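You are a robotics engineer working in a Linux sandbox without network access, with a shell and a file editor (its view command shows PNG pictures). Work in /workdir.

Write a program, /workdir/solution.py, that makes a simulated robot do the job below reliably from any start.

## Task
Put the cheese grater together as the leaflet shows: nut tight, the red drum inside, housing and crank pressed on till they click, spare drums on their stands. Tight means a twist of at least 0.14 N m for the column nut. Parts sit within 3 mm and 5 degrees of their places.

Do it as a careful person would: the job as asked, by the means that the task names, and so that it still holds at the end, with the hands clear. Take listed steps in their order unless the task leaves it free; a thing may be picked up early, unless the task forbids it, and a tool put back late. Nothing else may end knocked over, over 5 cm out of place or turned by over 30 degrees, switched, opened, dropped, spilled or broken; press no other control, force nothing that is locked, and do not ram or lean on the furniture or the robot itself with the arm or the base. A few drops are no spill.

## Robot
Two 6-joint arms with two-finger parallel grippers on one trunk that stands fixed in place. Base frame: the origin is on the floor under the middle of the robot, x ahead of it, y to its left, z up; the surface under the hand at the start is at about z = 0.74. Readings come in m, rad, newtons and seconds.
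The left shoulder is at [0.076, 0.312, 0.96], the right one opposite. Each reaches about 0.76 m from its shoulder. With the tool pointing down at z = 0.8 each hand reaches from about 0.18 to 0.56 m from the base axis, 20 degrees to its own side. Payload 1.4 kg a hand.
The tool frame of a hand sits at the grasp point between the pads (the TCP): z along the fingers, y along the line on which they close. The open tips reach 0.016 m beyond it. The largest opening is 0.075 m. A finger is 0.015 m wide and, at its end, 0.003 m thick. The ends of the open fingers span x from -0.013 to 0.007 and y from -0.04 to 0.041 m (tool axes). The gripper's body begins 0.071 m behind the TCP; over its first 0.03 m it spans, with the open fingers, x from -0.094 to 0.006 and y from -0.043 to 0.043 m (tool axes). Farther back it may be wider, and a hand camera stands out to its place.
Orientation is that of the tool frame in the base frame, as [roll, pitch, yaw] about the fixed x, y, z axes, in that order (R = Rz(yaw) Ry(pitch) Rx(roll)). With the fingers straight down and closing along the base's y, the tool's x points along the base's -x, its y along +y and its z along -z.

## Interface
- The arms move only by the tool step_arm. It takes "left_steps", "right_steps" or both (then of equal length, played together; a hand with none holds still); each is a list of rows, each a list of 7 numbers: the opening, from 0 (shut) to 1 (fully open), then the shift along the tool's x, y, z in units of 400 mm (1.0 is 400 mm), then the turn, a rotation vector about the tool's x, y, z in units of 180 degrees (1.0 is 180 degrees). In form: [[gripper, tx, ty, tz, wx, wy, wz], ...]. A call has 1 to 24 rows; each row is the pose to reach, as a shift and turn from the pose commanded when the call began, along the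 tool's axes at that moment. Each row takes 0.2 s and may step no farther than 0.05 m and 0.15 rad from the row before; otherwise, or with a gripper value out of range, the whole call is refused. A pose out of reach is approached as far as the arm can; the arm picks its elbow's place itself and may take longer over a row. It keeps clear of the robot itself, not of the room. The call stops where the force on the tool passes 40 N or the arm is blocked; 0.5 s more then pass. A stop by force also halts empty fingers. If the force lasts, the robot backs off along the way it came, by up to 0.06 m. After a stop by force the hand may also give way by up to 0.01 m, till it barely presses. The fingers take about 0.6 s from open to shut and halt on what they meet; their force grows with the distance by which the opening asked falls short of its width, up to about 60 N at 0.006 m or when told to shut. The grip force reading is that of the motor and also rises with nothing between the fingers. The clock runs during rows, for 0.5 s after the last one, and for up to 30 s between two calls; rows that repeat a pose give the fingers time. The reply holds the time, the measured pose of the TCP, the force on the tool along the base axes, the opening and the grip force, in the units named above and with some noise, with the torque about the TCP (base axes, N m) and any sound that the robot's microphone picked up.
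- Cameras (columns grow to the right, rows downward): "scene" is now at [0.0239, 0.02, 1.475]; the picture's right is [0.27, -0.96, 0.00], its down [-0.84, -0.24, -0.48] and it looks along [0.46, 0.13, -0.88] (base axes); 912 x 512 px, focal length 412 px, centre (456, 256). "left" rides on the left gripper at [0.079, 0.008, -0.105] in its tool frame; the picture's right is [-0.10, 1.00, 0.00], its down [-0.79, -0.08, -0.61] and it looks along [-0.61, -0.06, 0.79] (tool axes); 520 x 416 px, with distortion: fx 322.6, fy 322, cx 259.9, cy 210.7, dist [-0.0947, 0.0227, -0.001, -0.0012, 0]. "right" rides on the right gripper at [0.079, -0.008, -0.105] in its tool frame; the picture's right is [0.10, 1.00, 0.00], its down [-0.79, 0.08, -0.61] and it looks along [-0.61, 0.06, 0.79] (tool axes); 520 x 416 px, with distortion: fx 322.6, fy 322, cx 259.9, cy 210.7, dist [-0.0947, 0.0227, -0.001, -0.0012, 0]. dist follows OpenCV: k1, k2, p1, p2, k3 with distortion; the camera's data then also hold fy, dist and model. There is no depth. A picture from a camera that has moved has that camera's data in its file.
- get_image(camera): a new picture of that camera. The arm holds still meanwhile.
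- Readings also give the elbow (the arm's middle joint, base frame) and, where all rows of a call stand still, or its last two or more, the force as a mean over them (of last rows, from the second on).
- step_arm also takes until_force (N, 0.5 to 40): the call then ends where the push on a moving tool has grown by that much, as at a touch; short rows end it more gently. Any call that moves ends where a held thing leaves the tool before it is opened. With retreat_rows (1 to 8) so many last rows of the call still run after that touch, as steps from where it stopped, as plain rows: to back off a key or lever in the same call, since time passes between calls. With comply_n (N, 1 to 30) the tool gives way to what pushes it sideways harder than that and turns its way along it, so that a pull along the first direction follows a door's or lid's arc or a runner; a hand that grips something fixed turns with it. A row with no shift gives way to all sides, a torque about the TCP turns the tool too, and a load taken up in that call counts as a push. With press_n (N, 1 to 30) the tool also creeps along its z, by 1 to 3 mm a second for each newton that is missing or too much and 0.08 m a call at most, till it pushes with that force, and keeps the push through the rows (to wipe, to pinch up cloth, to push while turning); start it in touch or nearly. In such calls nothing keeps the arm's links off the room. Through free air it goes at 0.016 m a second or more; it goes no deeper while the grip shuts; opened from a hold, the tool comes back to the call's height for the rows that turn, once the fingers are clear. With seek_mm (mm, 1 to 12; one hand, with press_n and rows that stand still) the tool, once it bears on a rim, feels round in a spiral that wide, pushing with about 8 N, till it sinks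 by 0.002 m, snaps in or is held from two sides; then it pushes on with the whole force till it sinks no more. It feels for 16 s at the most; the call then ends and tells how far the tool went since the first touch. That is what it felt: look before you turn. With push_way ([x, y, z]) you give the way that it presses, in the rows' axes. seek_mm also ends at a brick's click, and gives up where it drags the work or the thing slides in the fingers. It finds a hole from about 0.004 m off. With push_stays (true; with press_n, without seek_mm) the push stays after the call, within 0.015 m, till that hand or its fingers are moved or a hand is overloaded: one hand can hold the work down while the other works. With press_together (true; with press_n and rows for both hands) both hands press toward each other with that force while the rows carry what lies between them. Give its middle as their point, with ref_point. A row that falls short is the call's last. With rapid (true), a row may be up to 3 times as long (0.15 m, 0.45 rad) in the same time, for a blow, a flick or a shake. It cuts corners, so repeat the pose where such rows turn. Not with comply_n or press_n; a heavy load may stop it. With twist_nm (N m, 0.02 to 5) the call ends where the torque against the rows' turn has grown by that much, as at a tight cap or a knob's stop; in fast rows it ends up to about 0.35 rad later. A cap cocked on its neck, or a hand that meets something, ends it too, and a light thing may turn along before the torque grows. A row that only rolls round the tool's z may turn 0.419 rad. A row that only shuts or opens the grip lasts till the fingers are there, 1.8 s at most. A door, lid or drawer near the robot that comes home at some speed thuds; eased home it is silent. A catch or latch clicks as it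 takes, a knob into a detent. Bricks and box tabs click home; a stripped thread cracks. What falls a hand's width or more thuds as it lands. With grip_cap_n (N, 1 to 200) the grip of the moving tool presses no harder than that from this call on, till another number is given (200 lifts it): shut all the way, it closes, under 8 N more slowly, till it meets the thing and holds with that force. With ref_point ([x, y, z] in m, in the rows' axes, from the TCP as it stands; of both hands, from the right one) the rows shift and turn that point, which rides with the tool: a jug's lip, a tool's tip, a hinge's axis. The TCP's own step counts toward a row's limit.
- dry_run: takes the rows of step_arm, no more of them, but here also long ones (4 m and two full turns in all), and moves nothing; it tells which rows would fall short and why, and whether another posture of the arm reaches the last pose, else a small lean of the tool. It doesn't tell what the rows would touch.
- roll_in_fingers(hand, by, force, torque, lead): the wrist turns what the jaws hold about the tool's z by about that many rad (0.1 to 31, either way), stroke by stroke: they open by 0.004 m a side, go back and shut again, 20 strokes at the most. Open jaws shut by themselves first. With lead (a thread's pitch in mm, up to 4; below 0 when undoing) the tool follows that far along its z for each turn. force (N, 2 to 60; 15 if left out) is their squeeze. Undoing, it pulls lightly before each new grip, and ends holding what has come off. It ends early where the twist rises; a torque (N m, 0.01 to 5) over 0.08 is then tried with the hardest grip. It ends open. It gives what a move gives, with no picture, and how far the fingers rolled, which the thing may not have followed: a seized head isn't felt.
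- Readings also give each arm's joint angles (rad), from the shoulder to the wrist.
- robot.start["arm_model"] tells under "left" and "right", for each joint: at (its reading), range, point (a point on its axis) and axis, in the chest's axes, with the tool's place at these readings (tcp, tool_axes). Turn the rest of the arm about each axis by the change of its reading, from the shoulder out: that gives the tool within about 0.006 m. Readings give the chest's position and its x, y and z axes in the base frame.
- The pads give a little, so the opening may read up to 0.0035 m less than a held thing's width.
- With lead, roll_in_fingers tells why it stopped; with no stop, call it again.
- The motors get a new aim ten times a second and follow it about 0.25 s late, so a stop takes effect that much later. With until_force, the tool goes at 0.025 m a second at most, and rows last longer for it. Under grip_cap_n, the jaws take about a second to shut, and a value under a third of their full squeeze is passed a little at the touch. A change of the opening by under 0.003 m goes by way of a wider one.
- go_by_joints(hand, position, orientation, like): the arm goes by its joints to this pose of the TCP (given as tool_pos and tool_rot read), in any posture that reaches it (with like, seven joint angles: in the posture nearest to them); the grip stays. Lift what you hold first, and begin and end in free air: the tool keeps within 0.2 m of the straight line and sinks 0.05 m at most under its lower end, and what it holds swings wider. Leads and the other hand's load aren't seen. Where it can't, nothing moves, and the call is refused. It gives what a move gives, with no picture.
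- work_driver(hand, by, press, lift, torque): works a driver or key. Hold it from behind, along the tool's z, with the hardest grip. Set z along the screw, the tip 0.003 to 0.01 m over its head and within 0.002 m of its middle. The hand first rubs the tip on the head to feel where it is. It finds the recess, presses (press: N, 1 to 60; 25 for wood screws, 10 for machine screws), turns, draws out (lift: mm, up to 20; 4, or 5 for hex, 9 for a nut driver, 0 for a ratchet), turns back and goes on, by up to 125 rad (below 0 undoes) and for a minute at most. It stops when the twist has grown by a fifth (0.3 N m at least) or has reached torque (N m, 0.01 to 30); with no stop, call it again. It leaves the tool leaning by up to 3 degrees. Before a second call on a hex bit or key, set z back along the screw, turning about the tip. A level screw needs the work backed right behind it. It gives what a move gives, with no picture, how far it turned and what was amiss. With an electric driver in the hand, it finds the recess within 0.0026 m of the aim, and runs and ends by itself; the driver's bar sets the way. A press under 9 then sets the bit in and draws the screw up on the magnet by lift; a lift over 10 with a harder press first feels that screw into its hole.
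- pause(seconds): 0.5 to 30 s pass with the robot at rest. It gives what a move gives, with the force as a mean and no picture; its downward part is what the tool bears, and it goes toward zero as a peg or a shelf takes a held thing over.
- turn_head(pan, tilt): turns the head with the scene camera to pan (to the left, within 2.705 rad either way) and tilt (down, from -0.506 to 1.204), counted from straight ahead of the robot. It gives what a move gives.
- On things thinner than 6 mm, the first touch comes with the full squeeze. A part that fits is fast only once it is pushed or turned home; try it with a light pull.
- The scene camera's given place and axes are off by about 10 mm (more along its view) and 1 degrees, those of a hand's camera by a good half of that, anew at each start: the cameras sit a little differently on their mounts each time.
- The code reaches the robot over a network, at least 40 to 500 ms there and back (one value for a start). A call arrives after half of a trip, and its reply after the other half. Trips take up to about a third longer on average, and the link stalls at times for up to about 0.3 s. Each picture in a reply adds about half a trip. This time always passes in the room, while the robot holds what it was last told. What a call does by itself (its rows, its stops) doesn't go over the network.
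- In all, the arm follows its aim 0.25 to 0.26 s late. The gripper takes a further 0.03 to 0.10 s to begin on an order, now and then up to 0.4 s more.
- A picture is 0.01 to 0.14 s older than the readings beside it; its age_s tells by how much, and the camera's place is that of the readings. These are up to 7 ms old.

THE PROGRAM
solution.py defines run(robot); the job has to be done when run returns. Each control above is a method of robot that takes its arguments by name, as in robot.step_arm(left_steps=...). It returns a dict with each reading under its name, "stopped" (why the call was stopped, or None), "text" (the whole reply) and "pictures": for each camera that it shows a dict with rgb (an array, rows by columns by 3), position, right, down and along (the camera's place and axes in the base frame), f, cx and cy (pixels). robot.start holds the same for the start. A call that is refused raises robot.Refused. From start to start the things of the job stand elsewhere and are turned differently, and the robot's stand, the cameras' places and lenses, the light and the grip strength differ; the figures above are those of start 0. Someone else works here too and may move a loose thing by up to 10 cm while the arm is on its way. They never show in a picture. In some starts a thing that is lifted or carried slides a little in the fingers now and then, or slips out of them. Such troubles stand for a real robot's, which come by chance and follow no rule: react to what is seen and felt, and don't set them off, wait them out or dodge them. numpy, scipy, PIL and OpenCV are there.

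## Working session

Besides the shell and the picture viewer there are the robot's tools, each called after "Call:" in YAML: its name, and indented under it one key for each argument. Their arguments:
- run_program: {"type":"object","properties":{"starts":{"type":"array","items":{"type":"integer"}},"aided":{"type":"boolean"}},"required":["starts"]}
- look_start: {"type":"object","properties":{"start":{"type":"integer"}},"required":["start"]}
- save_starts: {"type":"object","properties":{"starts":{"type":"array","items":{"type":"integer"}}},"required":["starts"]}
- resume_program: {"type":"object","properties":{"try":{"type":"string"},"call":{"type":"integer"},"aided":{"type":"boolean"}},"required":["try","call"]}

Start 0 reads:
clock: 0.0
left_tool_pos: [0.2588, 0.4723, 0.9702]
left_tool_rot: [3.138, -0.009, -3.138]
left_ft_force: [0.4, -0.7, -0.3]
left_wrist_torque: [0.0, -0.03, 0.02]
left_grip_width: 0.075
left_gripper_force: 0.1
left_joint angles: [-0.614, 0.103, 0.0, 1.758, 1.286, 1.578, -0.611]
left_elbow: [0.0988, 0.3271, 1.2229]
right_tool_pos: [0.3114, -0.1162, 0.9714]
right_tool_rot: [3.131, -0.002, -3.138]
right_ft_force: [-0.2, 0.1, 0.2]
right_wrist_torque: [0.0, -0.02, -0.02]
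right_grip_width: 0.075
right_gripper_force: 0.1
right_joint angles: [0.553, 0.288, 0.0, 1.529, 1.321, 1.562, 0.55]
right_elbow: [0.1411, -0.25, 1.2129]
chest position: [0.0001, -0.0001, 0.9599]
chest axes: [[1.0, -0.0004, 0.0], [0.0004, 1.0, 0.0], [0.0, 0.0, 1.0]]
head pan, tilt: [0.279, 1.066]
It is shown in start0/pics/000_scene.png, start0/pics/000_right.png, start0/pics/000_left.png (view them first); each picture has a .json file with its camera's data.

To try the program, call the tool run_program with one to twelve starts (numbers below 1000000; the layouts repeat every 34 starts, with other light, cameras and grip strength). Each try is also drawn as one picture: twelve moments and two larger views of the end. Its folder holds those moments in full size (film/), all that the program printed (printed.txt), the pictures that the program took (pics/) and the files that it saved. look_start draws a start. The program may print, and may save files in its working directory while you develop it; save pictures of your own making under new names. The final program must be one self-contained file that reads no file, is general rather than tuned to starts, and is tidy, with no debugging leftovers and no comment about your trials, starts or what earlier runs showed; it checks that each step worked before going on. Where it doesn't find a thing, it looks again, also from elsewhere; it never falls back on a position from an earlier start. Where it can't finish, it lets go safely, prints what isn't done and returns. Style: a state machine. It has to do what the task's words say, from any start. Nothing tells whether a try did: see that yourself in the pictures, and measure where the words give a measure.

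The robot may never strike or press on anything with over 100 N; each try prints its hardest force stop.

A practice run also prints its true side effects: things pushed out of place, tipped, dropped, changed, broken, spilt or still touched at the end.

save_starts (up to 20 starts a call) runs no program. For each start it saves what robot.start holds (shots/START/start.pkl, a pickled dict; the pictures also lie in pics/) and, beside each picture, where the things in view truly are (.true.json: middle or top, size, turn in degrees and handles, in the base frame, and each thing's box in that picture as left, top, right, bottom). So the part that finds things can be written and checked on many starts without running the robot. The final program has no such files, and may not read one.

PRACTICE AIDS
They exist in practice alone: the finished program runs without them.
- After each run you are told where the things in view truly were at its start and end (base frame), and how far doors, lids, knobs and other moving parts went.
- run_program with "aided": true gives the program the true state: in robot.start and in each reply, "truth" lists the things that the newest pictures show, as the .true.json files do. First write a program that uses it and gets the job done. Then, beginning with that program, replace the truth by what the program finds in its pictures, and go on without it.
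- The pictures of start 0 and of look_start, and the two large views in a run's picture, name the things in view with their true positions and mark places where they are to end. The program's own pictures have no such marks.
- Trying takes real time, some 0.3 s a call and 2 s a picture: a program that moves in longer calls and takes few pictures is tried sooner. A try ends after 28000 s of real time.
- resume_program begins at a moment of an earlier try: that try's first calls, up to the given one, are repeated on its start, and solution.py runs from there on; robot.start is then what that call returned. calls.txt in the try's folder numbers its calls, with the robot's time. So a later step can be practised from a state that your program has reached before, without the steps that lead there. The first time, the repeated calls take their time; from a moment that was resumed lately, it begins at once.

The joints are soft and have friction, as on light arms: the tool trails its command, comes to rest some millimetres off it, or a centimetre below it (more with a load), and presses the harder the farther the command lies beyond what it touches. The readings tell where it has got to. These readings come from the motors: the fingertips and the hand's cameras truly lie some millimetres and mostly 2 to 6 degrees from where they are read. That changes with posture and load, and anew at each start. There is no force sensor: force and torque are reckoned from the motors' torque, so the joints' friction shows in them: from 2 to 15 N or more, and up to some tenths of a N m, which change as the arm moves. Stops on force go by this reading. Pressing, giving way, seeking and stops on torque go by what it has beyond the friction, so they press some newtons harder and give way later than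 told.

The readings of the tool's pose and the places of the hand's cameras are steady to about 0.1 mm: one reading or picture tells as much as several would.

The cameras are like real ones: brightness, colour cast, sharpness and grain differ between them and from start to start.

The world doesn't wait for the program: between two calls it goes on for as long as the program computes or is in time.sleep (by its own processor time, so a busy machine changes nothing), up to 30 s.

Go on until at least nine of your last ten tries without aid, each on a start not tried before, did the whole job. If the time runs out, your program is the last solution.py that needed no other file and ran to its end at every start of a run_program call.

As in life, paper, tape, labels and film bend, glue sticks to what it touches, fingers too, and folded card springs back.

```bash
cd /workdir; ls -laR . | head -50; cat start0/pics/*.json; nproc; free -g; python3 -c "import cv2, numpy, scipy; print(cv2.__version__, numpy.__version__, scipy.__version__)"
```

```text
.:
total 16
drwxr-xr-x  4 agent agent 4096 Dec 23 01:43 .
drwxr-xr-x 22 root  root  4096 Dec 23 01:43 ..
drwxr-xr-x  2 agent agent 4096 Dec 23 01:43 pics
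drwxr-xr-x  3 agent agent 4096 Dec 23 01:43 start0

./pics:
total 8
drwxr-xr-x 2 agent agent 4096 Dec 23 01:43 .
drwxr-xr-x 4 agent agent 4096 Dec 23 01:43 ..

./start0:
total 12
drwxr-xr-x 3 agent agent 4096 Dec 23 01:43 .
drwxr-xr-x 4 agent agent 4096 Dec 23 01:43 ..
drwxr-xr-x 2 agent agent 4096 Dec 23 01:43 pics

./start0/pics:
total 1260
drwxr-xr-x 2 agent agent   4096 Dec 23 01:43 .
drwxr-xr-x 3 agent agent   4096 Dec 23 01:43 ..
-rw-r--r-- 1 agent agent    272 Jan  1  1970 000_left.json
-rw-r--r-- 1 agent agent 252664 Jan  1  1970 000_left.png
-rw-r--r-- 1 agent agent    277 Jan  1  1970 000_right.json
-rw-r--r-- 1 agent agent 279957 Jan  1  1970 000_right.png
-rw-r--r-- 1 agent agent    195 Jan  1  1970 000_scene.json
-rw-r--r-- 1 agent agent 730249 Jan  1  1970 000_scene.png
{"position": [0.1813, 0.48, 1.0746], "right": [0.094, 0.9956, 0.002], "down": [0.7934, -0.076, 0.6039], "along": [0.6013, -0.0551, -0.7971], "f": 322.6, "cx": 259.9, "cy": 210.7, "fy": 322.0, "dist": [-0.0947, 0.0227, -0.001, -0.0012, 0], "model": "radial", "age_s": 0.04}{"position": [0.2327, -0.1259, 1.0758], "right": [-0.1009, 0.9949, 0.0105], "down": [0.7886, 0.0736, 0.6105], "along": [0.6066, 0.0699, -0.792], "f": 322.6, "cx": 259.9, "cy": 210.7, "fy": 322.0, "dist": [-0.0947, 0.0227, -0.001, -0.0012, 0], "model": "radial", "age_s": 0.042}{"position": [0.0239, 0.02, 1.475], "right": [0.2746, -0.9616, 0.0], "down": [-0.8421, -0.2404, -0.4828], "along": [0.4642, 0.1326, -0.8757], "f": 411.5, "cx": 456.0, "cy": 256.0, "age_s": 0.021}2
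               total        used        free      shared  buff/cache   available
Mem:               3           0           3           0           0           3
Swap:              0           0           0
4.12.0 2.3.5 1.16.1
```

View /workdir/start0/pics/000_scene.png

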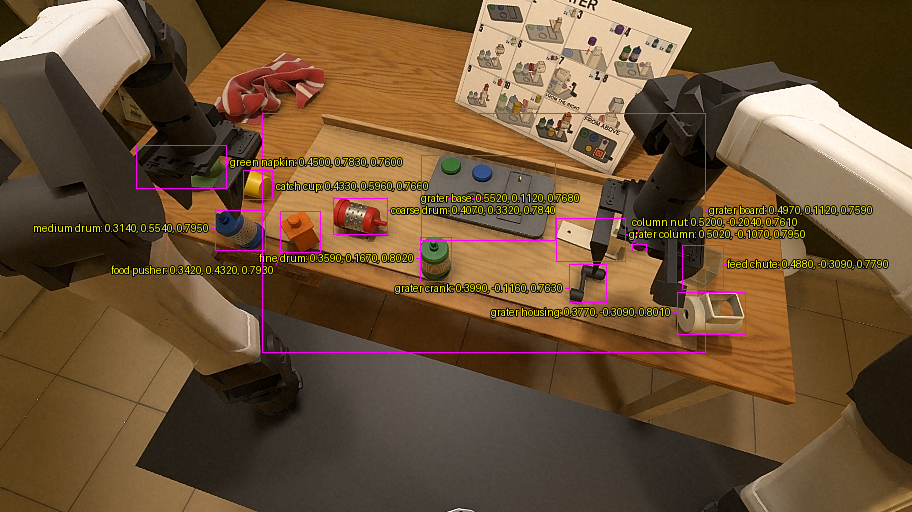

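View /workdir/start0/pics/000_right.png

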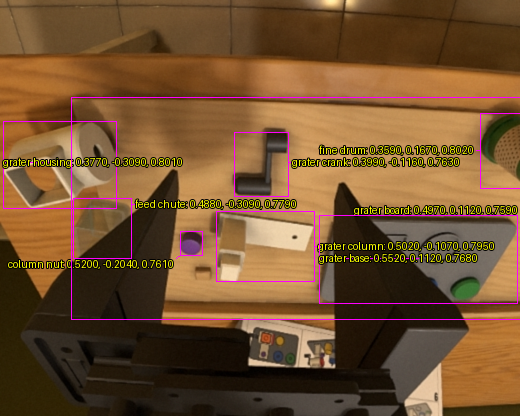

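View /workdir/start0/pics/000_left.png

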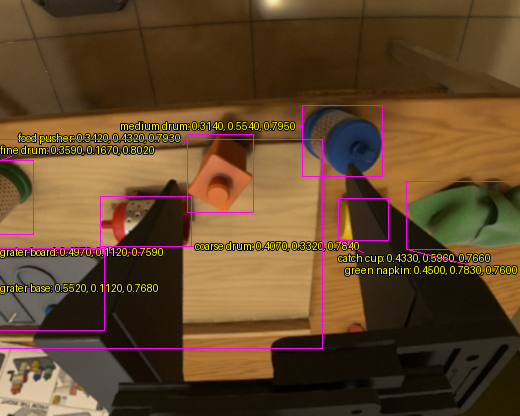

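Call:
save_starts:
  starts: [0,1,2,3,4,5,6,7,8,9,10,11,12,13,14,15,16,17,18,19]

```text
shots/0: start.pkl, pics/000_scene.true.json, pics/000_right.true.json, pics/000_left.true.json
shots/1: start.pkl, pics/000_scene.true.json, pics/000_right.true.json, pics/000_left.true.json
shots/2: start.pkl, pics/000_scene.true.json, pics/000_right.true.json, pics/000_left.true.json
shots/3: start.pkl, pics/000_scene.true.json, pics/000_right.true.json, pics/000_left.true.json
shots/4: start.pkl, pics/000_scene.true.json, pics/000_right.true.json, pics/000_left.true.json
shots/5: start.pkl, pics/000_scene.true.json, pics/000_right.true.json, pics/000_left.true.json
shots/6: start.pkl, pics/000_scene.true.json, pics/000_right.true.json, pics/000_left.true.json
shots/7: start.pkl, pics/000_scene.true.json, pics/000_right.true.json, pics/000_left.true.json
shots/8: start.pkl, pics/000_scene.true.json, pics/000_right.true.json, pics/000_left.true.json
shots/9: start.pkl, pics/000_scene.true.json, pics/000_right.true.json, pics/000_left.true.json
shots/10: start.pkl, pics/000_scene.true.json, pics/000_right.true.json, pics/000_left.true.json
shots/11: start.pkl, pics/000_scene.true.json, pics/000_right.true.json, pics/000_left.true.json
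shots/12: start.pkl, pics/000_scene.true.json, pics/000_right.true.json, pics/000_left.true.json
shots/13: start.pkl, pics/000_scene.true.json, pics/000_right.true.json, pics/000_left.true.json
shots/14: start.pkl, pics/000_scene.true.json, pics/000_right.true.json, pics/000_left.true.json
shots/15: start.pkl, pics/000_scene.true.json, pics/000_right.true.json, pics/000_left.true.json
shots/16: start.pkl, pics/000_scene.true.json, pics/000_right.true.json, pics/000_left.true.json
shots/17: start.pkl, pics/000_scene.true.json, pics/000_right.true.json, pics/000_left.true.json
shots/18: start.pkl, pics/000_scene.true.json, pics/000_right.true.json, pics/000_left.true.json
shots/19: start.pkl, pics/000_scene.true.json, pics/000_right.true.json, pics/000_left.true.json
```

Call:
look_start:
  start: 1

```text
clock: 0.0
left_tool_pos: [0.3019, 0.3907, 0.9685]
left_tool_rot: [3.133, -0.009, -3.138]
left_ft_force: [0.0, -0.6, -0.1]
left_wrist_torque: [0.02, 0.01, -0.02]
left_grip_width: 0.075
left_gripper_force: 0.1
left_joint angles: [-0.302, 0.112, 0.0, 1.756, 1.279, 1.581, -0.298]
left_elbow: [0.1071, 0.3151, 1.2218]
right_tool_pos: [0.3204, -0.2822, 0.9712]
right_tool_rot: [3.135, 0.004, -3.141]
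right_ft_force: [-1.1, -0.1, 0.3]
right_wrist_torque: [-0.01, -0.01, -0.01]
right_grip_width: 0.075
right_gripper_force: 0.1
right_joint angles: [0.056, 0.122, 0.0, 1.731, 1.285, 1.566, 0.054]
right_elbow: [0.1119, -0.2972, 1.2221]
chest position: [-0.0001, 0.0001, 0.9599]
chest axes: [[1.0, -0.0004, 0.0], [0.0004, 1.0, 0.0], [0.0, 0.0, 1.0]]
head pan, tilt: [-0.07, 1.103]
pictures: runs/002_start1/pics/000_scene.png, runs/002_start1/pics/000_right.png, runs/002_start1/pics/000_left.png
```

```bash
cd /workdir; cat shots/0/pics/000_scene.true.json; echo; python3 -c "
import pickle
d=pickle.load(open('shots/0/start.pkl','rb'))
for k,v in d.items():
    if k=='pictures':
        for c,p in v.items(): print(c,{a:(b if a!='rgb' else b.shape) for a,b in p.items()})
    else: print(k,v)
"
```

```text
{"time_s": 0.0, "things": [{"name": "grater column", "centre": [0.502, -0.107, 0.795], "size": [0.044, 0.122, 0.086], "yaw": -9.0, "tilt": 0, "foot_top_z": [0.752, 0.838], "box": [556, 218, 625, 261]}, {"name": "coarse drum", "centre": [0.407, 0.332, 0.784], "size": [0.058, 0.058, 0.099], "yaw": 167.0, "tilt": 90, "foot_top_z": [0.755, 0.813], "box": [333, 198, 387, 234]}, {"name": "fine drum", "centre": [0.359, 0.167, 0.802], "size": [0.058, 0.058, 0.099], "yaw": 40.0, "tilt": 0, "foot_top_z": [0.752, 0.851], "box": [420, 237, 451, 281]}, {"name": "medium drum", "centre": [0.314, 0.554, 0.795], "size": [0.058, 0.058, 0.099], "yaw": 171.0, "tilt": 14, "foot_top_z": [0.737, 0.853], "box": [215, 210, 265, 250]}, {"name": "feed chute", "centre": [0.488, -0.309, 0.779], "size": [0.058, 0.052, 0.055], "yaw": -11.0, "tilt": 0, "foot_top_z": [0.752, 0.807], "box": [682, 245, 723, 289]}, {"name": "food pusher", "centre": [0.342, 0.432, 0.793], "size": [0.051, 0.045, 0.083], "yaw": 142.0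, "tilt": 0, "foot_top_z": [0.752, 0.835], "box": [280, 211, 320, 252]}, {"name": "catch cup", "centre": [0.433, 0.596, 0.766], "size": [0.057, 0.057, 0.052], "yaw": 24.0, "tilt": 85, "foot_top_z": [0.731, 0.801], "box": [243, 170, 272, 199]}, {"name": "column nut", "centre": [0.52, -0.204, 0.761], "size": [0.028, 0.028, 0.018], "yaw": 131.0, "tilt": 0, "foot_top_z": [0.752, 0.77], "box": [632, 244, 646, 251]}, {"name": "grater housing", "centre": [0.377, -0.309, 0.801], "size": [0.074, 0.061, 0.098], "yaw": 104.0, "tilt": 0, "foot_top_z": [0.752, 0.85], "box": [677, 292, 745, 334]}, {"name": "grater crank", "centre": [0.399, -0.116, 0.763], "size": [0.077, 0.022, 0.056], "yaw": 0.0, "tilt": 90, "foot_top_z": [0.752, 0.774], "box": [569, 264, 606, 302]}, {"name": "grater board", "centre": [0.497, 0.112, 0.759], "size": [0.86, 0.33, 0.038], "yaw": -90.0, "tilt": 0, "foot_top_z": [0.74, 0.778], "box": [262, 113, 705, 352]}, {"name": "grater base", "centre": [0.552, 0.112, 0.768], "size": [0.26, 0.16, 0.032], "yaw": -90.0, "tilt": 0, "foot_top_z": [0.752, 0.784], "box": [421, 155, 555, 240]}, {"name": "green napkin", "centre": [0.45, 0.783, 0.76], "corners": [[0.461, 0.679, 0.741], [0.471, 0.91, 0.754], [0.432, 0.926, 0.741], [0.433, 0.662, 0.741]], "top_z": 0.801, "own_corners": [[0.471, 0.768, 0.74], [0.433, 0.662, 0.741], [0.496, 0.743, 0.751], [0.432, 0.926, 0.741]], "lies_open": 0.18, "box": [136, 145, 226, 188]}]}
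stopped None
text clock: 0.0
left_tool_pos: [0.2588, 0.4723, 0.9702]
left_tool_rot: [3.138, -0.009, -3.138]
left_ft_force: [0.4, -0.7, -0.3]
left_wrist_torque: [0.0, -0.03, 0.02]
left_grip_width: 0.075
left_gripper_force: 0.1
left_joint angles: [-0.614, 0.103, 0.0, 1.758, 1.286, 1.578, -0.611]
left_elbow: [0.0988, 0.3271, 1.2229]
right_tool_pos: [0.3114, -0.1162, 0.9714]
right_tool_rot: [3.131, -0.002, -3.138]
right_ft_force: [-0.2, 0.1, 0.2]
right_wrist_torque: [0.0, -0.02, -0.02]
right_grip_width: 0.075
right_gripper_force: 0.1
right_joint angles: [0.553, 0.288, 0.0, 1.529, 1.321, 1.562, 0.55]
right_elbow: [0.1411, -0.25, 1.2129]
chest position: [0.0001, -0.0001, 0.9599]
chest axes: [[1.0, -0.0004, 0.0], [0.0004, 1.0, 0.0], [0.0, 0.0, 1.0]]
head pan, tilt: [0.279, 1.066]
clock 0.0
left_tool_pos [0.2588, 0.4723, 0.9702]
left_tool_rot [3.138, -0.009, -3.138]
left_ft_force [0.4, -0.7, -0.3]
left_wrist_torque [0.0, -0.03, 0.02]
left_grip_width 0.075
left_gripper_force 0.1
left_joint angles [-0.614, 0.103, 0.0, 1.758, 1.286, 1.578, -0.611]
left_elbow [0.0988, 0.3271, 1.2229]
right_tool_pos [0.3114, -0.1162, 0.9714]
right_tool_rot [3.131, -0.002, -3.138]
right_ft_force [-0.2, 0.1, 0.2]
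right_wrist_torque [0.0, -0.02, -0.02]
right_grip_width 0.075
right_gripper_force 0.1
right_joint angles [0.553, 0.288, 0.0, 1.529, 1.321, 1.562, 0.55]
right_elbow [0.1411, -0.25, 1.2129]
chest position [0.0001, -0.0001, 0.9599]
chest axes [[1.0, -0.0004, 0.0], [0.0004, 1.0, 0.0], [0.0, 0.0, 1.0]]
head pan, tilt [0.279, 1.066]
scene {'position': array([0.0239, 0.02  , 1.475 ]), 'right': array([ 0.2746, -0.9616,  0.    ]), 'down': array([-0.8421, -0.2404, -0.4828]), 'along': array([ 0.4642,  0.1326, -0.8757]), 'f': 411.5, 'cx': 456.0, 'cy': 256.0, 'age_s': 0.021, 'rgb': (512, 912, 3)}
right {'position': array([ 0.2327, -0.1259,  1.0758]), 'right': array([-0.1009,  0.9949,  0.0105]), 'down': array([0.7886, 0.0736, 0.6105]), 'along': array([ 0.6066,  0.0699, -0.792 ]), 'f': 322.6, 'cx': 259.9, 'cy': 210.7, 'fy': 322.0, 'dist': array([-0.0947,  0.0227, -0.001 , -0.0012,  0.    ]), 'model': 'radial', 'age_s': 0.042, 'rgb': (416, 520, 3)}
left {'position': array([0.1813, 0.48  , 1.0746]), 'right': array([0.094 , 0.9956, 0.002 ]), 'down': array([ 0.7934, -0.076 ,  0.6039]), 'along': array([ 0.6013, -0.0551, -0.7971]), 'f': 322.6, 'cx': 259.9, 'cy': 210.7, 'fy': 322.0, 'dist': array([-0.0947,  0.0227, -0.001 , -0.0012,  0.    ]), 'model': 'radial', 'age_s': 0.04, 'rgb': (416, 520, 3)}
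arm_model {'left': {'at': [-0.61436, 0.10297, 0.0, 1.75685, 1.28683, 1.5776, -0.61052], 'range': [[-2.58309, 3.01942], [-1.53589, 2.05949], [0.0, 0.0], [0.03491, 3.05433], [-1.53589, 1.53589], [0.03491, 3.10669], [-2.05949, 2.05949]], 'point': [[0.06, 0.3, -0.0409], [0.0764, 0.3115, 0.0], [0.0764, 0.3115, 0.0], [0.0985, 0.3271, 0.2626], [0.3044, 0.4724, 0.2503], [0.3364, 0.4949, 0.1761], [0.3038, 0.4723, 0.141]], 'axis': [[0.0, 0.0, -1.0], [-0.5764, 0.8172, 0.0], [0.0, 0.0, 0.0], [-0.5764, 0.8172, 0.0], [-0.5764, 0.8172, 0.0], [0.8171, 0.5764, -0.005], [0.008, -0.0026, 1.0]], 'slides': [False, False, False, False, False, False, False], 'tcp': [0.2587, 0.4724, 0.0103], 'tool_axes': [[-1.0, -0.0038, 0.008], [-0.0038, 1.0, 0.0027], [-0.008, 0.0026, -1.0]]}, 'right': {'at': [0.55257, 0.28746, 0.0, 1.52943, 1.32052, 1.56172, 0.54891], 'range': [[-2.58309, 3.01942], [-1.53589, 2.05949], [0.0, 0.0], [0.03491, 3.05433], [-1.53589, 1.53589], [0.03491, 3.10669], [-2.05949, 2.05949]], 'point': [[0.06, -0.3, -0.0409], [0.077, -0.2895, 0.0], [0.077, -0.2895, 0.0], [0.1407, -0.2502, 0.2532], [0.3554, -0.1178, 0.2517], [0.3893, -0.0969, 0.1778], [0.3557, -0.1173, 0.1424]], 'axis': [[0.0, 0.0, 1.0], [-0.5248, 0.8512, 0.0], [0.0, 0.0, 0.0], [-0.5248, 0.8512, 0.0], [-0.5248, 0.8512, 0.0], [-0.8512, -0.5248, -0.0042], [-0.0012, 0.0099, -1.0]], 'slides': [False, False, False, False, False, False, False], 'tcp': [0.3115, -0.1162, 0.0114], 'tool_axes': [[-1.0, -0.0036, 0.0012], [-0.0036, 0.9999, 0.0099], [-0.0012, 0.0099, -1.0]]}}
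```

View /workdir/runs/002_start1/pics/000_scene.png

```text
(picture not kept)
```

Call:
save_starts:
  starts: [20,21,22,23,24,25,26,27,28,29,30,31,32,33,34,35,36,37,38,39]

```text
shots/20: start.pkl, pics/000_scene.true.json, pics/000_right.true.json, pics/000_left.true.json
shots/21: start.pkl, pics/000_scene.true.json, pics/000_right.true.json, pics/000_left.true.json
shots/22: start.pkl, pics/000_scene.true.json, pics/000_right.true.json, pics/000_left.true.json
shots/23: start.pkl, pics/000_scene.true.json, pics/000_right.true.json, pics/000_left.true.json
shots/24: start.pkl, pics/000_scene.true.json, pics/000_right.true.json, pics/000_left.true.json
shots/25: start.pkl, pics/000_scene.true.json, pics/000_right.true.json, pics/000_left.true.json
shots/26: start.pkl, pics/000_scene.true.json, pics/000_right.true.json, pics/000_left.true.json
shots/27: start.pkl, pics/000_scene.true.json, pics/000_right.true.json, pics/000_left.true.json
shots/28: start.pkl, pics/000_scene.true.json, pics/000_right.true.json, pics/000_left.true.json
shots/29: start.pkl, pics/000_scene.true.json, pics/000_right.true.json, pics/000_left.true.json
shots/30: start.pkl, pics/000_scene.true.json, pics/000_right.true.json, pics/000_left.true.json
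shots/31: start.pkl, pics/000_scene.true.json, pics/000_right.true.json, pics/000_left.true.json
shots/32: start.pkl, pics/000_scene.true.json, pics/000_right.true.json, pics/000_left.true.json
shots/33: start.pkl, pics/000_scene.true.json, pics/000_right.true.json, pics/000_left.true.json
shots/34: start.pkl, pics/000_scene.true.json, pics/000_right.true.json, pics/000_left.true.json
shots/35: start.pkl, pics/000_scene.true.json, pics/000_right.true.json, pics/000_left.true.json
shots/36: start.pkl, pics/000_scene.true.json, pics/000_right.true.json, pics/000_left.true.json
shots/37: start.pkl, pics/000_scene.true.json, pics/000_right.true.json, pics/000_left.true.json
shots/38: start.pkl, pics/000_scene.true.json, pics/000_right.true.json, pics/000_left.true.json
shots/39: start.pkl, pics/000_scene.true.json, pics/000_right.true.json, pics/000_left.true.json
```

```bash
cd /workdir; mkdir -p dev v; cat > dev/tab.py <<'E'
import json,glob
names={}
for s in range(40):
    T={}
    for c in ['scene','left','right']:
        for t in json.load(open(f'shots/{s}/pics/000_{c}.true.json'))['things']: T[t['name']]=t
    for n,t in T.items(): names.setdefault(n,{})[s]=t
for n,d in names.items():
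    print(n,len(d), list(d.values())[0].get('size'))
    if len(d)<30 or 'napk' in n or 'towel' in n: continue
    for s,t in d.items():
        b=names['grater base'][s]['centre']
        print('  ',s,t['centre'],'rel',[round(t['centre'][i]-b[i],3) for i in range(2)],t.get('yaw'),t.get('tilt'))
E
python3 dev/tab.py > v/tab.txt; grep -v '^  ' v/tab.txt; grep -A40 'grater base' v/tab.txt
python3 -c "
import pickle,cv2,numpy as np
ims=[]
for s in range(12):
    d=pickle.load(open(f'shots/{s}/start.pkl','rb'))
    im=d['scene']['rgb'][:400,130:830,::-1].copy(); cv2.putText(im,str(s),(5,30),0,1,(0,255,255),2); ims.append(im)
cv2.imwrite('v/a.png',np.vstack([np.hstack(ims[i*3:i*3+3]) for i in range(4)]))
print(d.keys())
"
```

```text
grater column 40 [0.044, 0.122, 0.086]Traceback (most recent call last):
  File "/workdir/dev/tab.py", line 12, in <module>
    b=names['grater base'][s]['centre']
      ~~~~~~~~~~~~~~~~~~~~^^^
KeyError: 2
Traceback (most recent call last):
  File "<string>", line 6, in <module>
    im=d['scene']['rgb'][:400,130:830,::-1].copy(); cv2.putText(im,str(s),(5,30),0,1,(0,255,255),2); ims.append(im)
       ~^^^^^^^^^
KeyError: 'scene'
```

View /workdir/v/a.png

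```text
The path /workdir/v/a.png does not exist. Please provide a valid path.
```

```bash
cd /workdir; sed -i "s/b=names\['grater base'\]\[s\]\['centre'\]/b=names['grater board'].get(s,{'centre':[0,0]})['centre']/" dev/tab.py
python3 dev/tab.py > v/tab.txt; grep -v '^  ' v/tab.txt; grep -A40 'grater board' v/tab.txt;  grep -A5 'grater base' v/tab.txt
python3 -c "
import pickle,cv2,numpy as np
ims=[]
for s in range(12):
    d=pickle.load(open(f'shots/{s}/start.pkl','rb'))
    im=d['pictures']['scene']['rgb'][:400,130:830,::-1].copy(); cv2.putText(im,str(s),(5,30),0,1,(0,255,255),2); ims.append(im)
cv2.imwrite('v/a.png',np.vstack([np.hstack(ims[i*3:i*3+3]) for i in range(4)]))
print(d.keys())
"
```

```text
grater column 40 [0.044, 0.122, 0.086]
coarse drum 40 [0.058, 0.058, 0.099]
fine drum 40 [0.058, 0.058, 0.099]
medium drum 40 [0.058, 0.058, 0.099]
feed chute 40 [0.058, 0.052, 0.055]
food pusher 38 [0.051, 0.045, 0.083]
catch cup 39 [0.057, 0.057, 0.052]
column nut 40 [0.028, 0.028, 0.018]
grater housing 40 [0.074, 0.061, 0.098]
grater crank 40 [0.077, 0.022, 0.056]
grater board 35 [0.86, 0.33, 0.038]
grater base 35 [0.26, 0.16, 0.032]
green napkin 26 None
red striped towel 9 None
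grater leaflet 6 [0.42, 0.193, 0.265]
grater board 35 [0.86, 0.33, 0.038]
   0 [0.497, 0.112, 0.759] rel [0.0, 0.0] -90.0 0
   1 [0.397, -0.088, 0.759] rel [0.0, 0.0] -90.0 0
   3 [0.397, 0.012, 0.759] rel [0.0, 0.0] -90.0 0
   4 [0.347, 0.112, 0.759] rel [0.0, 0.0] -90.0 0
   5 [0.397, 0.012, 0.759] rel [0.0, 0.0] -90.0 0
   7 [0.447, 0.062, 0.759] rel [0.0, 0.0] -90.0 0
   8 [0.347, -0.088, 0.759] rel [0.0, 0.0] -90.0 0
   10 [0.397, 0.012, 0.759] rel [0.0, 0.0] -90.0 0
   11 [0.497, -0.038, 0.759] rel [0.0, 0.0] -90.0 0
   12 [0.447, 0.062, 0.759] rel [0.0, 0.0] -90.0 0
   13 [0.497, 0.012, 0.759] rel [0.0, 0.0] -90.0 0
   14 [0.397, 0.012, 0.759] rel [0.0, 0.0] -90.0 0
   15 [0.397, 0.012, 0.759] rel [0.0, 0.0] -90.0 0
   16 [0.347, 0.062, 0.759] rel [0.0, 0.0] -90.0 0
   17 [0.447, 0.012, 0.759] rel [0.0, 0.0] -90.0 0
   18 [0.497, -0.038, 0.759] rel [0.0, 0.0] -90.0 0
   19 [0.397, -0.088, 0.759] rel [0.0, 0.0] -90.0 0
   20 [0.397, -0.038, 0.759] rel [0.0, 0.0] -90.0 0
   21 [0.397, -0.088, 0.759] rel [0.0, 0.0] -90.0 0
   22 [0.397, -0.038, 0.759] rel [0.0, 0.0] -90.0 0
   23 [0.347, 0.112, 0.759] rel [0.0, 0.0] -90.0 0
   24 [0.497, 0.012, 0.759] rel [0.0, 0.0] -90.0 0
   25 [0.447, -0.038, 0.759] rel [0.0, 0.0] -90.0 0
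   26 [0.447, -0.038, 0.759] rel [0.0, 0.0] -90.0 0
   27 [0.497, 0.062, 0.759] rel [0.0, 0.0] -90.0 0
   28 [0.447, 0.112, 0.759] rel [0.0, 0.0] -90.0 0
   29 [0.497, 0.012, 0.759] rel [0.0, 0.0] -90.0 0
   30 [0.397, 0.112, 0.759] rel [0.0, 0.0] -90.0 0
   31 [0.397, 0.062, 0.759] rel [0.0, 0.0] -90.0 0
   32 [0.497, 0.012, 0.759] rel [0.0, 0.0] -90.0 0
   33 [0.397, 0.112, 0.759] rel [0.0, 0.0] -90.0 0
   35 [0.397, -0.088, 0.759] rel [0.0, 0.0] -90.0 0
   37 [0.397, 0.012, 0.759] rel [0.0, 0.0] -90.0 0
   38 [0.347, 0.112, 0.759] rel [0.0, 0.0] -90.0 0
   39 [0.397, 0.012, 0.759] rel [0.0, 0.0] -90.0 0
grater base 35 [0.26, 0.16, 0.032]
   0 [0.552, 0.112, 0.768] rel [0.055, 0.0] -90.0 0
   1 [0.452, -0.088, 0.768] rel [0.055, 0.0] -90.0 0
   3 [0.452, 0.012, 0.768] rel [0.055, 0.0] -90.0 0
   4 [0.402, 0.112, 0.768] rel [0.055, 0.0] -90.0 0
grater base 35 [0.26, 0.16, 0.032]
   0 [0.552, 0.112, 0.768] rel [0.055, 0.0] -90.0 0
   1 [0.452, -0.088, 0.768] rel [0.055, 0.0] -90.0 0
   3 [0.452, 0.012, 0.768] rel [0.055, 0.0] -90.0 0
   4 [0.402, 0.112, 0.768] rel [0.055, 0.0] -90.0 0
   5 [0.452, 0.012, 0.768] rel [0.055, 0.0] -90.0 0
dict_keys(['stopped', 'text', 'clock', 'left_tool_pos', 'left_tool_rot', 'left_ft_force', 'left_wrist_torque', 'left_grip_width', 'left_gripper_force', 'left_joint angles', 'left_elbow', 'right_tool_pos', 'right_tool_rot', 'right_ft_force', 'right_wrist_torque', 'right_grip_width', 'right_gripper_force', 'right_joint angles', 'right_elbow', 'chest position', 'chest axes', 'head pan, tilt', 'pictures', 'arm_model'])
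```

View /workdir/v/a.png

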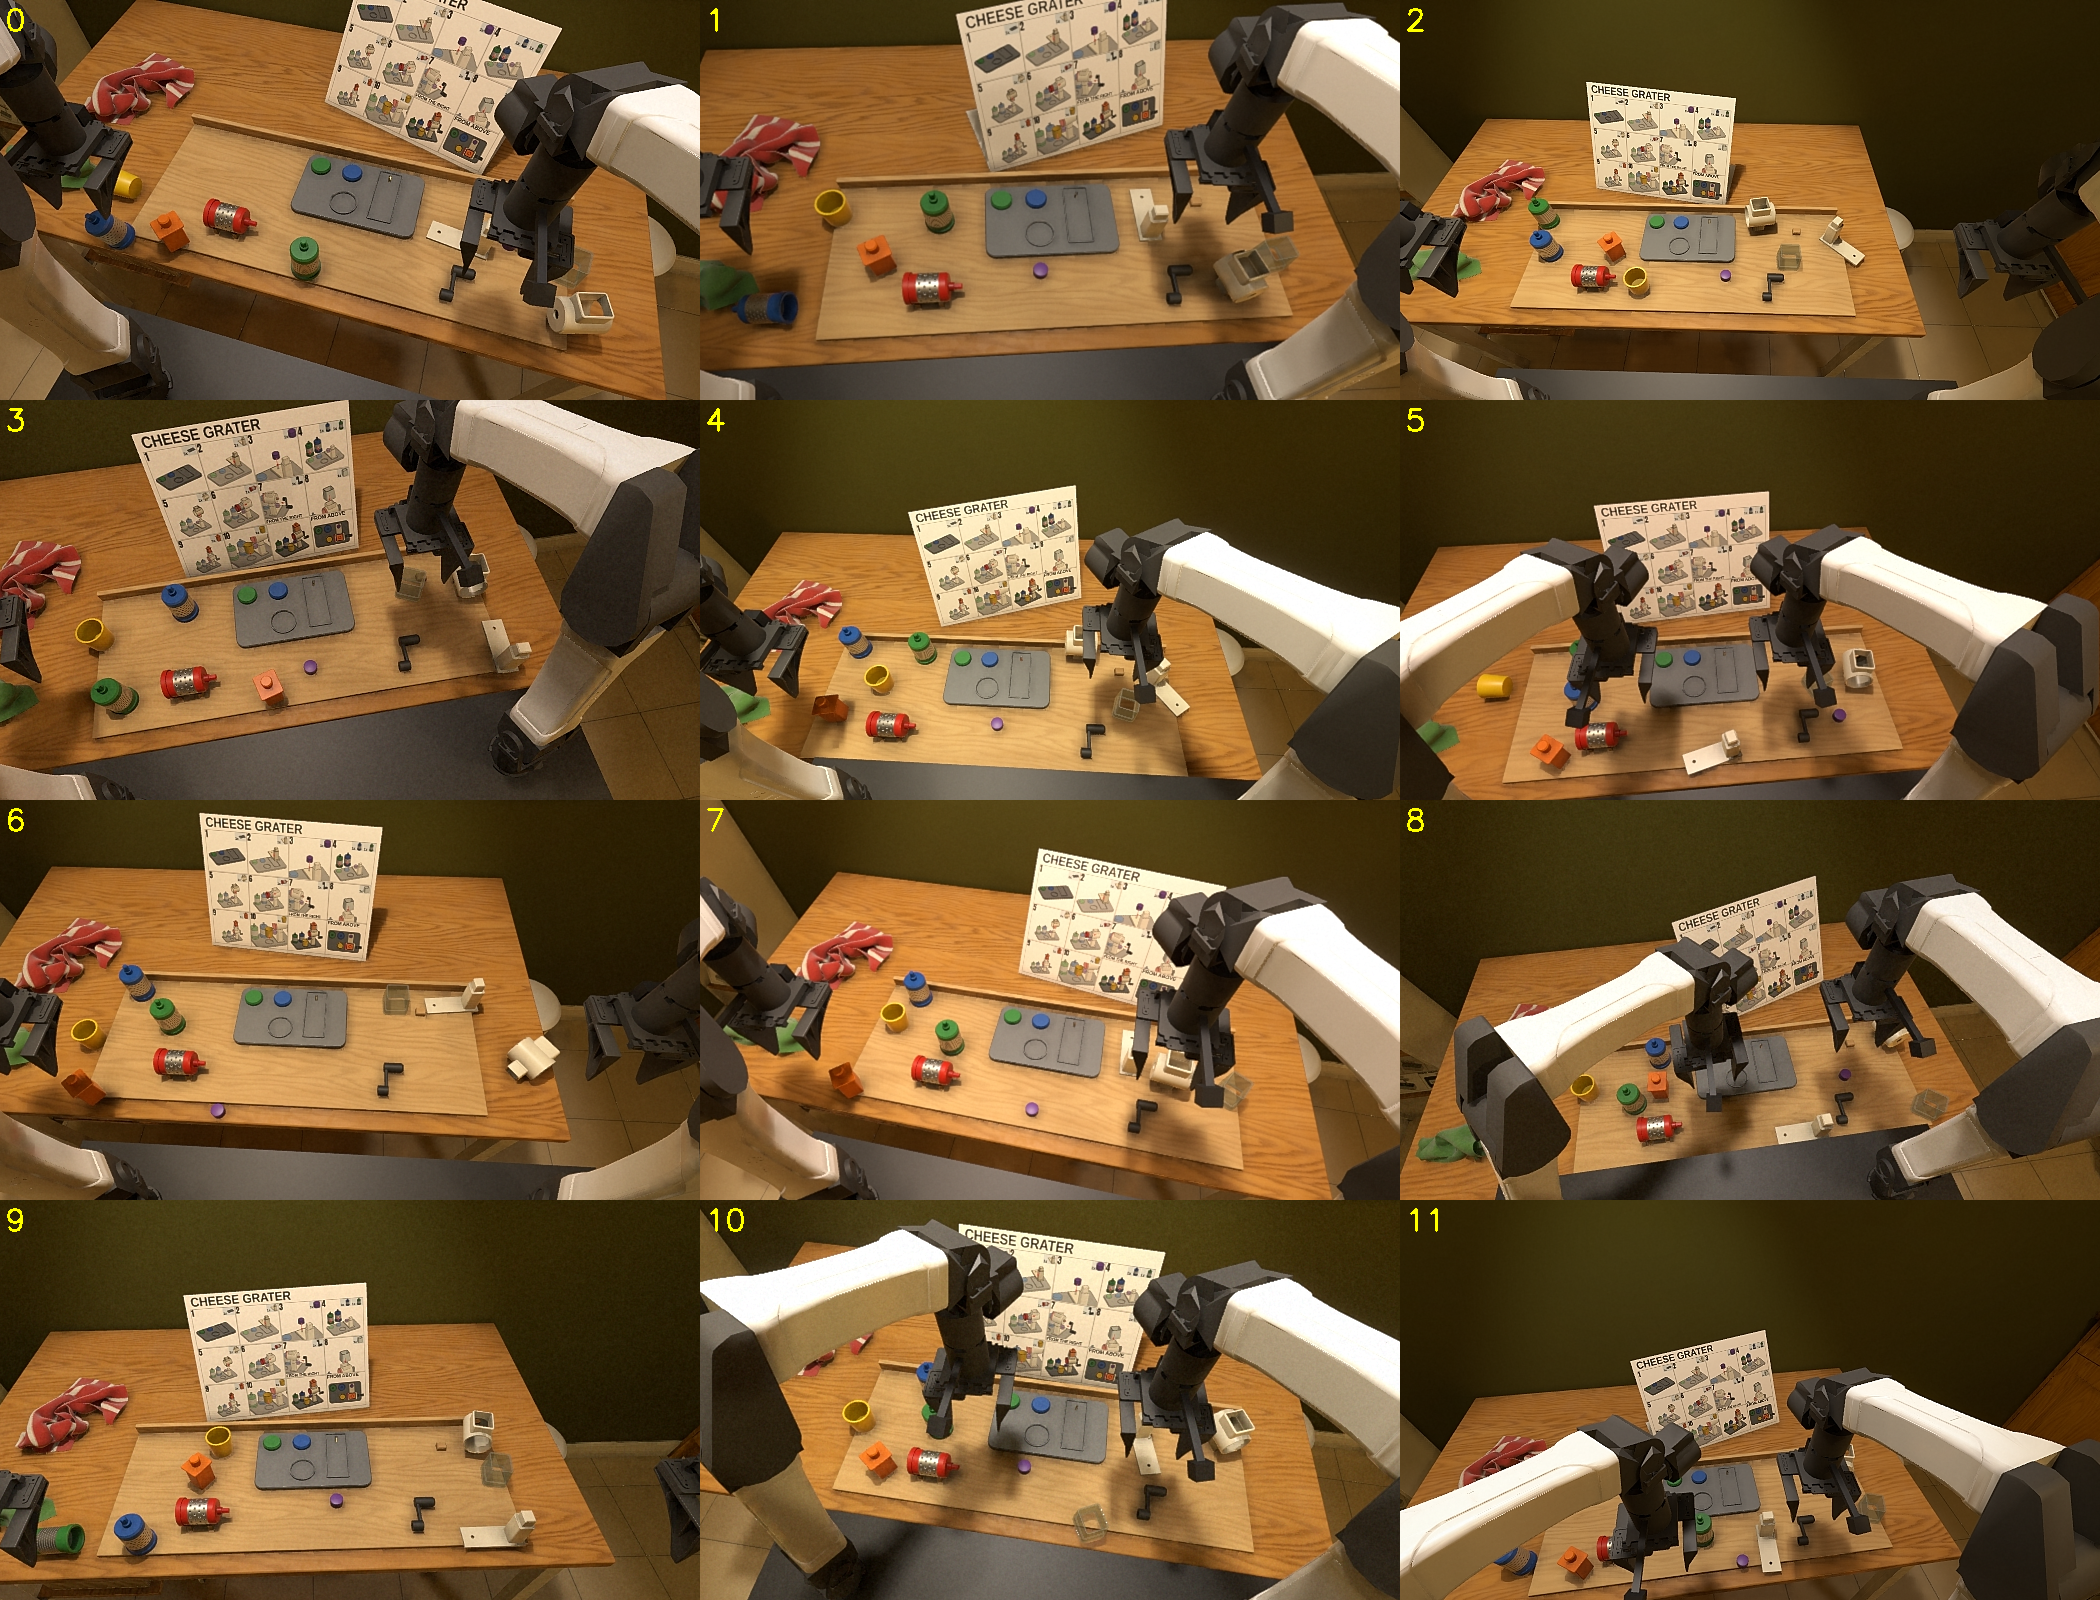

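```bash
cd /workdir; cat > dev/tab.py <<'E'
import json,glob
N=['grater column','column nut','fine drum','medium drum','grater housing','coarse drum','grater crank','feed chute','food pusher','catch cup']
print(N)
for s in range(36):
    T={}
    for c in ['scene','left','right']:
        for t in json.load(open(f'shots/{s}/pics/000_{c}.true.json'))['things']: T[t['name']]=t
    b=T.get('grater base',{'centre':[0,0]})['centre']
    o='%2d B%d,%d|'%(s,b[0]*100,b[1]*100)
    for n in N:
        t=T.get(n)
        if t is None: o+='-|'; continue
        o+='%d,%d,%d%s|'%(round(t['centre'][0]*100),round(t['centre'][1]*100),t['yaw'],(' T%d'%t['tilt'] if t['tilt']!=(90 if n in('coarse drum','grater crank') else 0) else ''))
    print(o)
E
python3 dev/tab.py
```

```text
['grater column', 'column nut', 'fine drum', 'medium drum', 'grater housing', 'coarse drum', 'grater crank', 'feed chute', 'food pusher', 'catch cup']
 0 B55,11|50,-11,-9|52,-20,131|36,17,40|31,55,171 T14|38,-31,104|41,33,167|40,-12,0|49,-31,-11|34,43,142|43,60,24 T85|
 1 B45,-8|46,-28,-90|34,-6,-116|46,13,78|29,44,165 T93|29,-41,-165|31,13,78|30,-32,0|34,-50,99|37,24,115|48,33,95|
 2 B0,0|53,-32,136|43,1,-134|60,53,-137|49,48,75|60,-8,-79|41,33,65|40,-12,0|48,-16,-90|49,31,-47|40,23,25|
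 3 B45,1|28,-41,-93|30,-1,135|30,38,-46|49,25,16|44,-38,-4|31,23,26|30,-22,0|45,-26,64|26,8,-164|45,43,-72|
 4 B40,11|38,-30,125|28,10,-50|46,31,91|47,49,142|48,-9,88|26,33,0|25,-12,0|33,-20,164|29,48,-80|37,40,26|
 5 B45,1|25,0,15|32,-29,3|51,30,-75|40,29,-21|41,-35,-9|31,23,64|30,-22,0|40,-26,23|28,33,-122|46,50,-1 T85|
 6 B0,0|56,-27,6|26,25,-24|47,39,128|56,49,149|41,-42,36 T73|36,33,36|35,-12,0|55,-13,-89|29,52,51|42,57,-128|
 7 B50,6|51,-13,-90|32,6,33|44,28,-116|57,41,-169|45,-21,81|36,28,0|35,-17,0|44,-34,-31|30,47,-139|48,43,139|
 8 B40,-8|21,-20,1|34,-35,-56|34,20,-87|46,13,-7|43,-49,-164|26,13,78|25,-32,0|22,-51,51|36,13,176|38,32,159|
 9 B0,0|40,-35,0|49,-4,175|41,53,1 T93|41,36,157|63,-37,-14|46,23,83|45,-22,0|55,-39,169|55,26,143|64,23,-12|
10 B45,1|43,-20,104|34,5,161|41,25,11|51,29,-48|47,-36,23|31,23,72|30,-22,0|23,-9,25|29,34,144|39,43,-131|
11 B55,-3|37,-16,87|34,-9,64|42,-1,175|41,43,121 T13|57,-41,165|41,18,130|40,-27,0|43,-45,-18|38,28,58|-|
12 B50,6|48,-34,-108|48,-11,-68|29,10,-25|57,44,80|49,-20,-91|36,28,77|35,-17,0|36,-33,-172|46,27,-164|35,19,178|
13 B55,1|36,-11,118|41,3,-55|53,19,102|62,36,26|39,-38,-34|41,23,0|40,-22,0|50,-36,103|37,51,94 T86|38,34,45|
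14 B45,1|28,-6,-168|33,-34,-62|29,55,-14 T93|24,13,97|43,-33,144|31,23,97|30,-22,0|28,-42,-99|47,40,31|42,22,-105|
15 B45,1|28,-1,-135|46,-38,-23|45,19,-15|38,55,-177 T93|30,-13,87|31,23,145|30,-22,0|30,-44,-120 T12|30,11,27|47,40,85|
16 B40,6|37,-18,-124|21,-26,-51|45,46,173|26,15,19|25,-7,28|26,28,81|25,-17,0|26,-36,130|-|45,32,-162|
17 B50,1|44,-27,179|32,12,-179|45,22,126|55,35,59|53,-23,-151|36,23,7|35,-22,0|48,-39,155|30,37,-54|35,46,148 T18|
18 B55,-3|39,-5,-47|31,15,-100|60,14,-161|57,28,158|51,-39,12|41,18,66|40,-27,0|39,-45,-45|33,7,23|50,42,172|
19 B45,-8|41,-50,154|27,-6,119|49,11,-90|52,25,-114|60,-30,-30 T90|31,13,0|30,-32,0|25,-49,113|39,16,160|42,30,93|
20 B45,-3|43,-23,-104|45,-42,82|51,16,136|52,29,96|26,-37,54|31,18,81|30,-27,0|30,-6,-156|26,38,-52|35,33,-74|
21 B45,-8|46,-28,-90|38,12,133|51,19,-16|27,25,-107|47,-50,105|31,13,11|30,-32,0|29,-54,119 T15|29,-6,-169|46,32,-147|
22 B45,-3|46,-23,-90|27,1,163|30,-7,52|43,25,-81|46,-39,-144|31,18,54|30,-27,0|26,-34,-76|34,36,144|21,24,-78 T20|
23 B40,11|41,-8,-90|24,16,34|20,46,-101|35,38,-118|40,-21,-147|26,33,12|25,-12,0|24,-33,57 T18|24,24,98|42,53,45|
24 B55,1|38,8,-93|44,2,144|54,21,-173|49,39,-4|56,-19,-172|41,23,82|40,-22,0|35,-32,-112|50,52,5 T86|37,48,52|
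25 B50,-3|44,-31,-172|30,-33,-160|31,8,-41|57,34,-47|56,-32,-136|36,18,5|35,-27,0|37,-48,36 T19|36,38,17|50,21,89|
26 B50,-3|51,-23,-90|35,-12,20|45,32,-163|45,22,19|53,-35,-90|36,18,74|35,-27,0|43,-40,-166|32,29,-59|54,36,69|
27 B55,6|56,-13,-90|41,9,129|54,25,-85|58,45,156|48,-26,11|41,28,41|40,-17,0|46,-36,-36|42,16,-31|31,24,53 T20|
28 B50,11|43,-33,166|26,-7,-8|29,46,127|56,50,-143|57,-24,46 T1|36,33,74|35,-12,0|40,-20,137|45,58,-87|34,57,-19|
29 B55,1|56,-18,-90|49,-40,-167|41,5,115|52,48,-65|58,-30,-90|41,23,61|40,-22,0|50,-32,-104|39,43,120|60,28,-96|
30 B45,11|47,-13,-122|24,-23,153|46,31,22|28,45,-83|43,-24,5|31,33,3|30,-12,0|29,-34,-175 T18|42,62,-166 T86|46,48,97|
31 B45,6|46,-13,-90|24,-24,0|32,0,94|32,60,176 T93|50,-28,-173|31,28,54|30,-17,0|30,-35,122|52,55,-151 T86|52,37,31|
32 B55,1|40,2,-16|53,-16,-56|48,25,-93|62,31,125|53,-38,-12|41,23,79|40,-22,0|43,-30,151|42,35,-123|45,44,-36|
33 B45,11|44,-7,73|46,-26,-4|28,22,170|51,43,77|45,-18,11|31,33,4|30,-12,0|29,-34,-167 T16|-|42,40,130|
34 B0,0|50,-11,-9|52,-20,131|36,17,40|31,55,171 T14|38,-31,104|41,33,167|40,-12,0|49,-31,-11|34,43,142|43,60,24 T85|
35 B45,-8|46,-28,-90|34,-6,-116|46,13,78|29,44,165 T93|29,-41,-165|31,13,78|30,-32,0|34,-50,99|37,24,115|48,33,95|
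```

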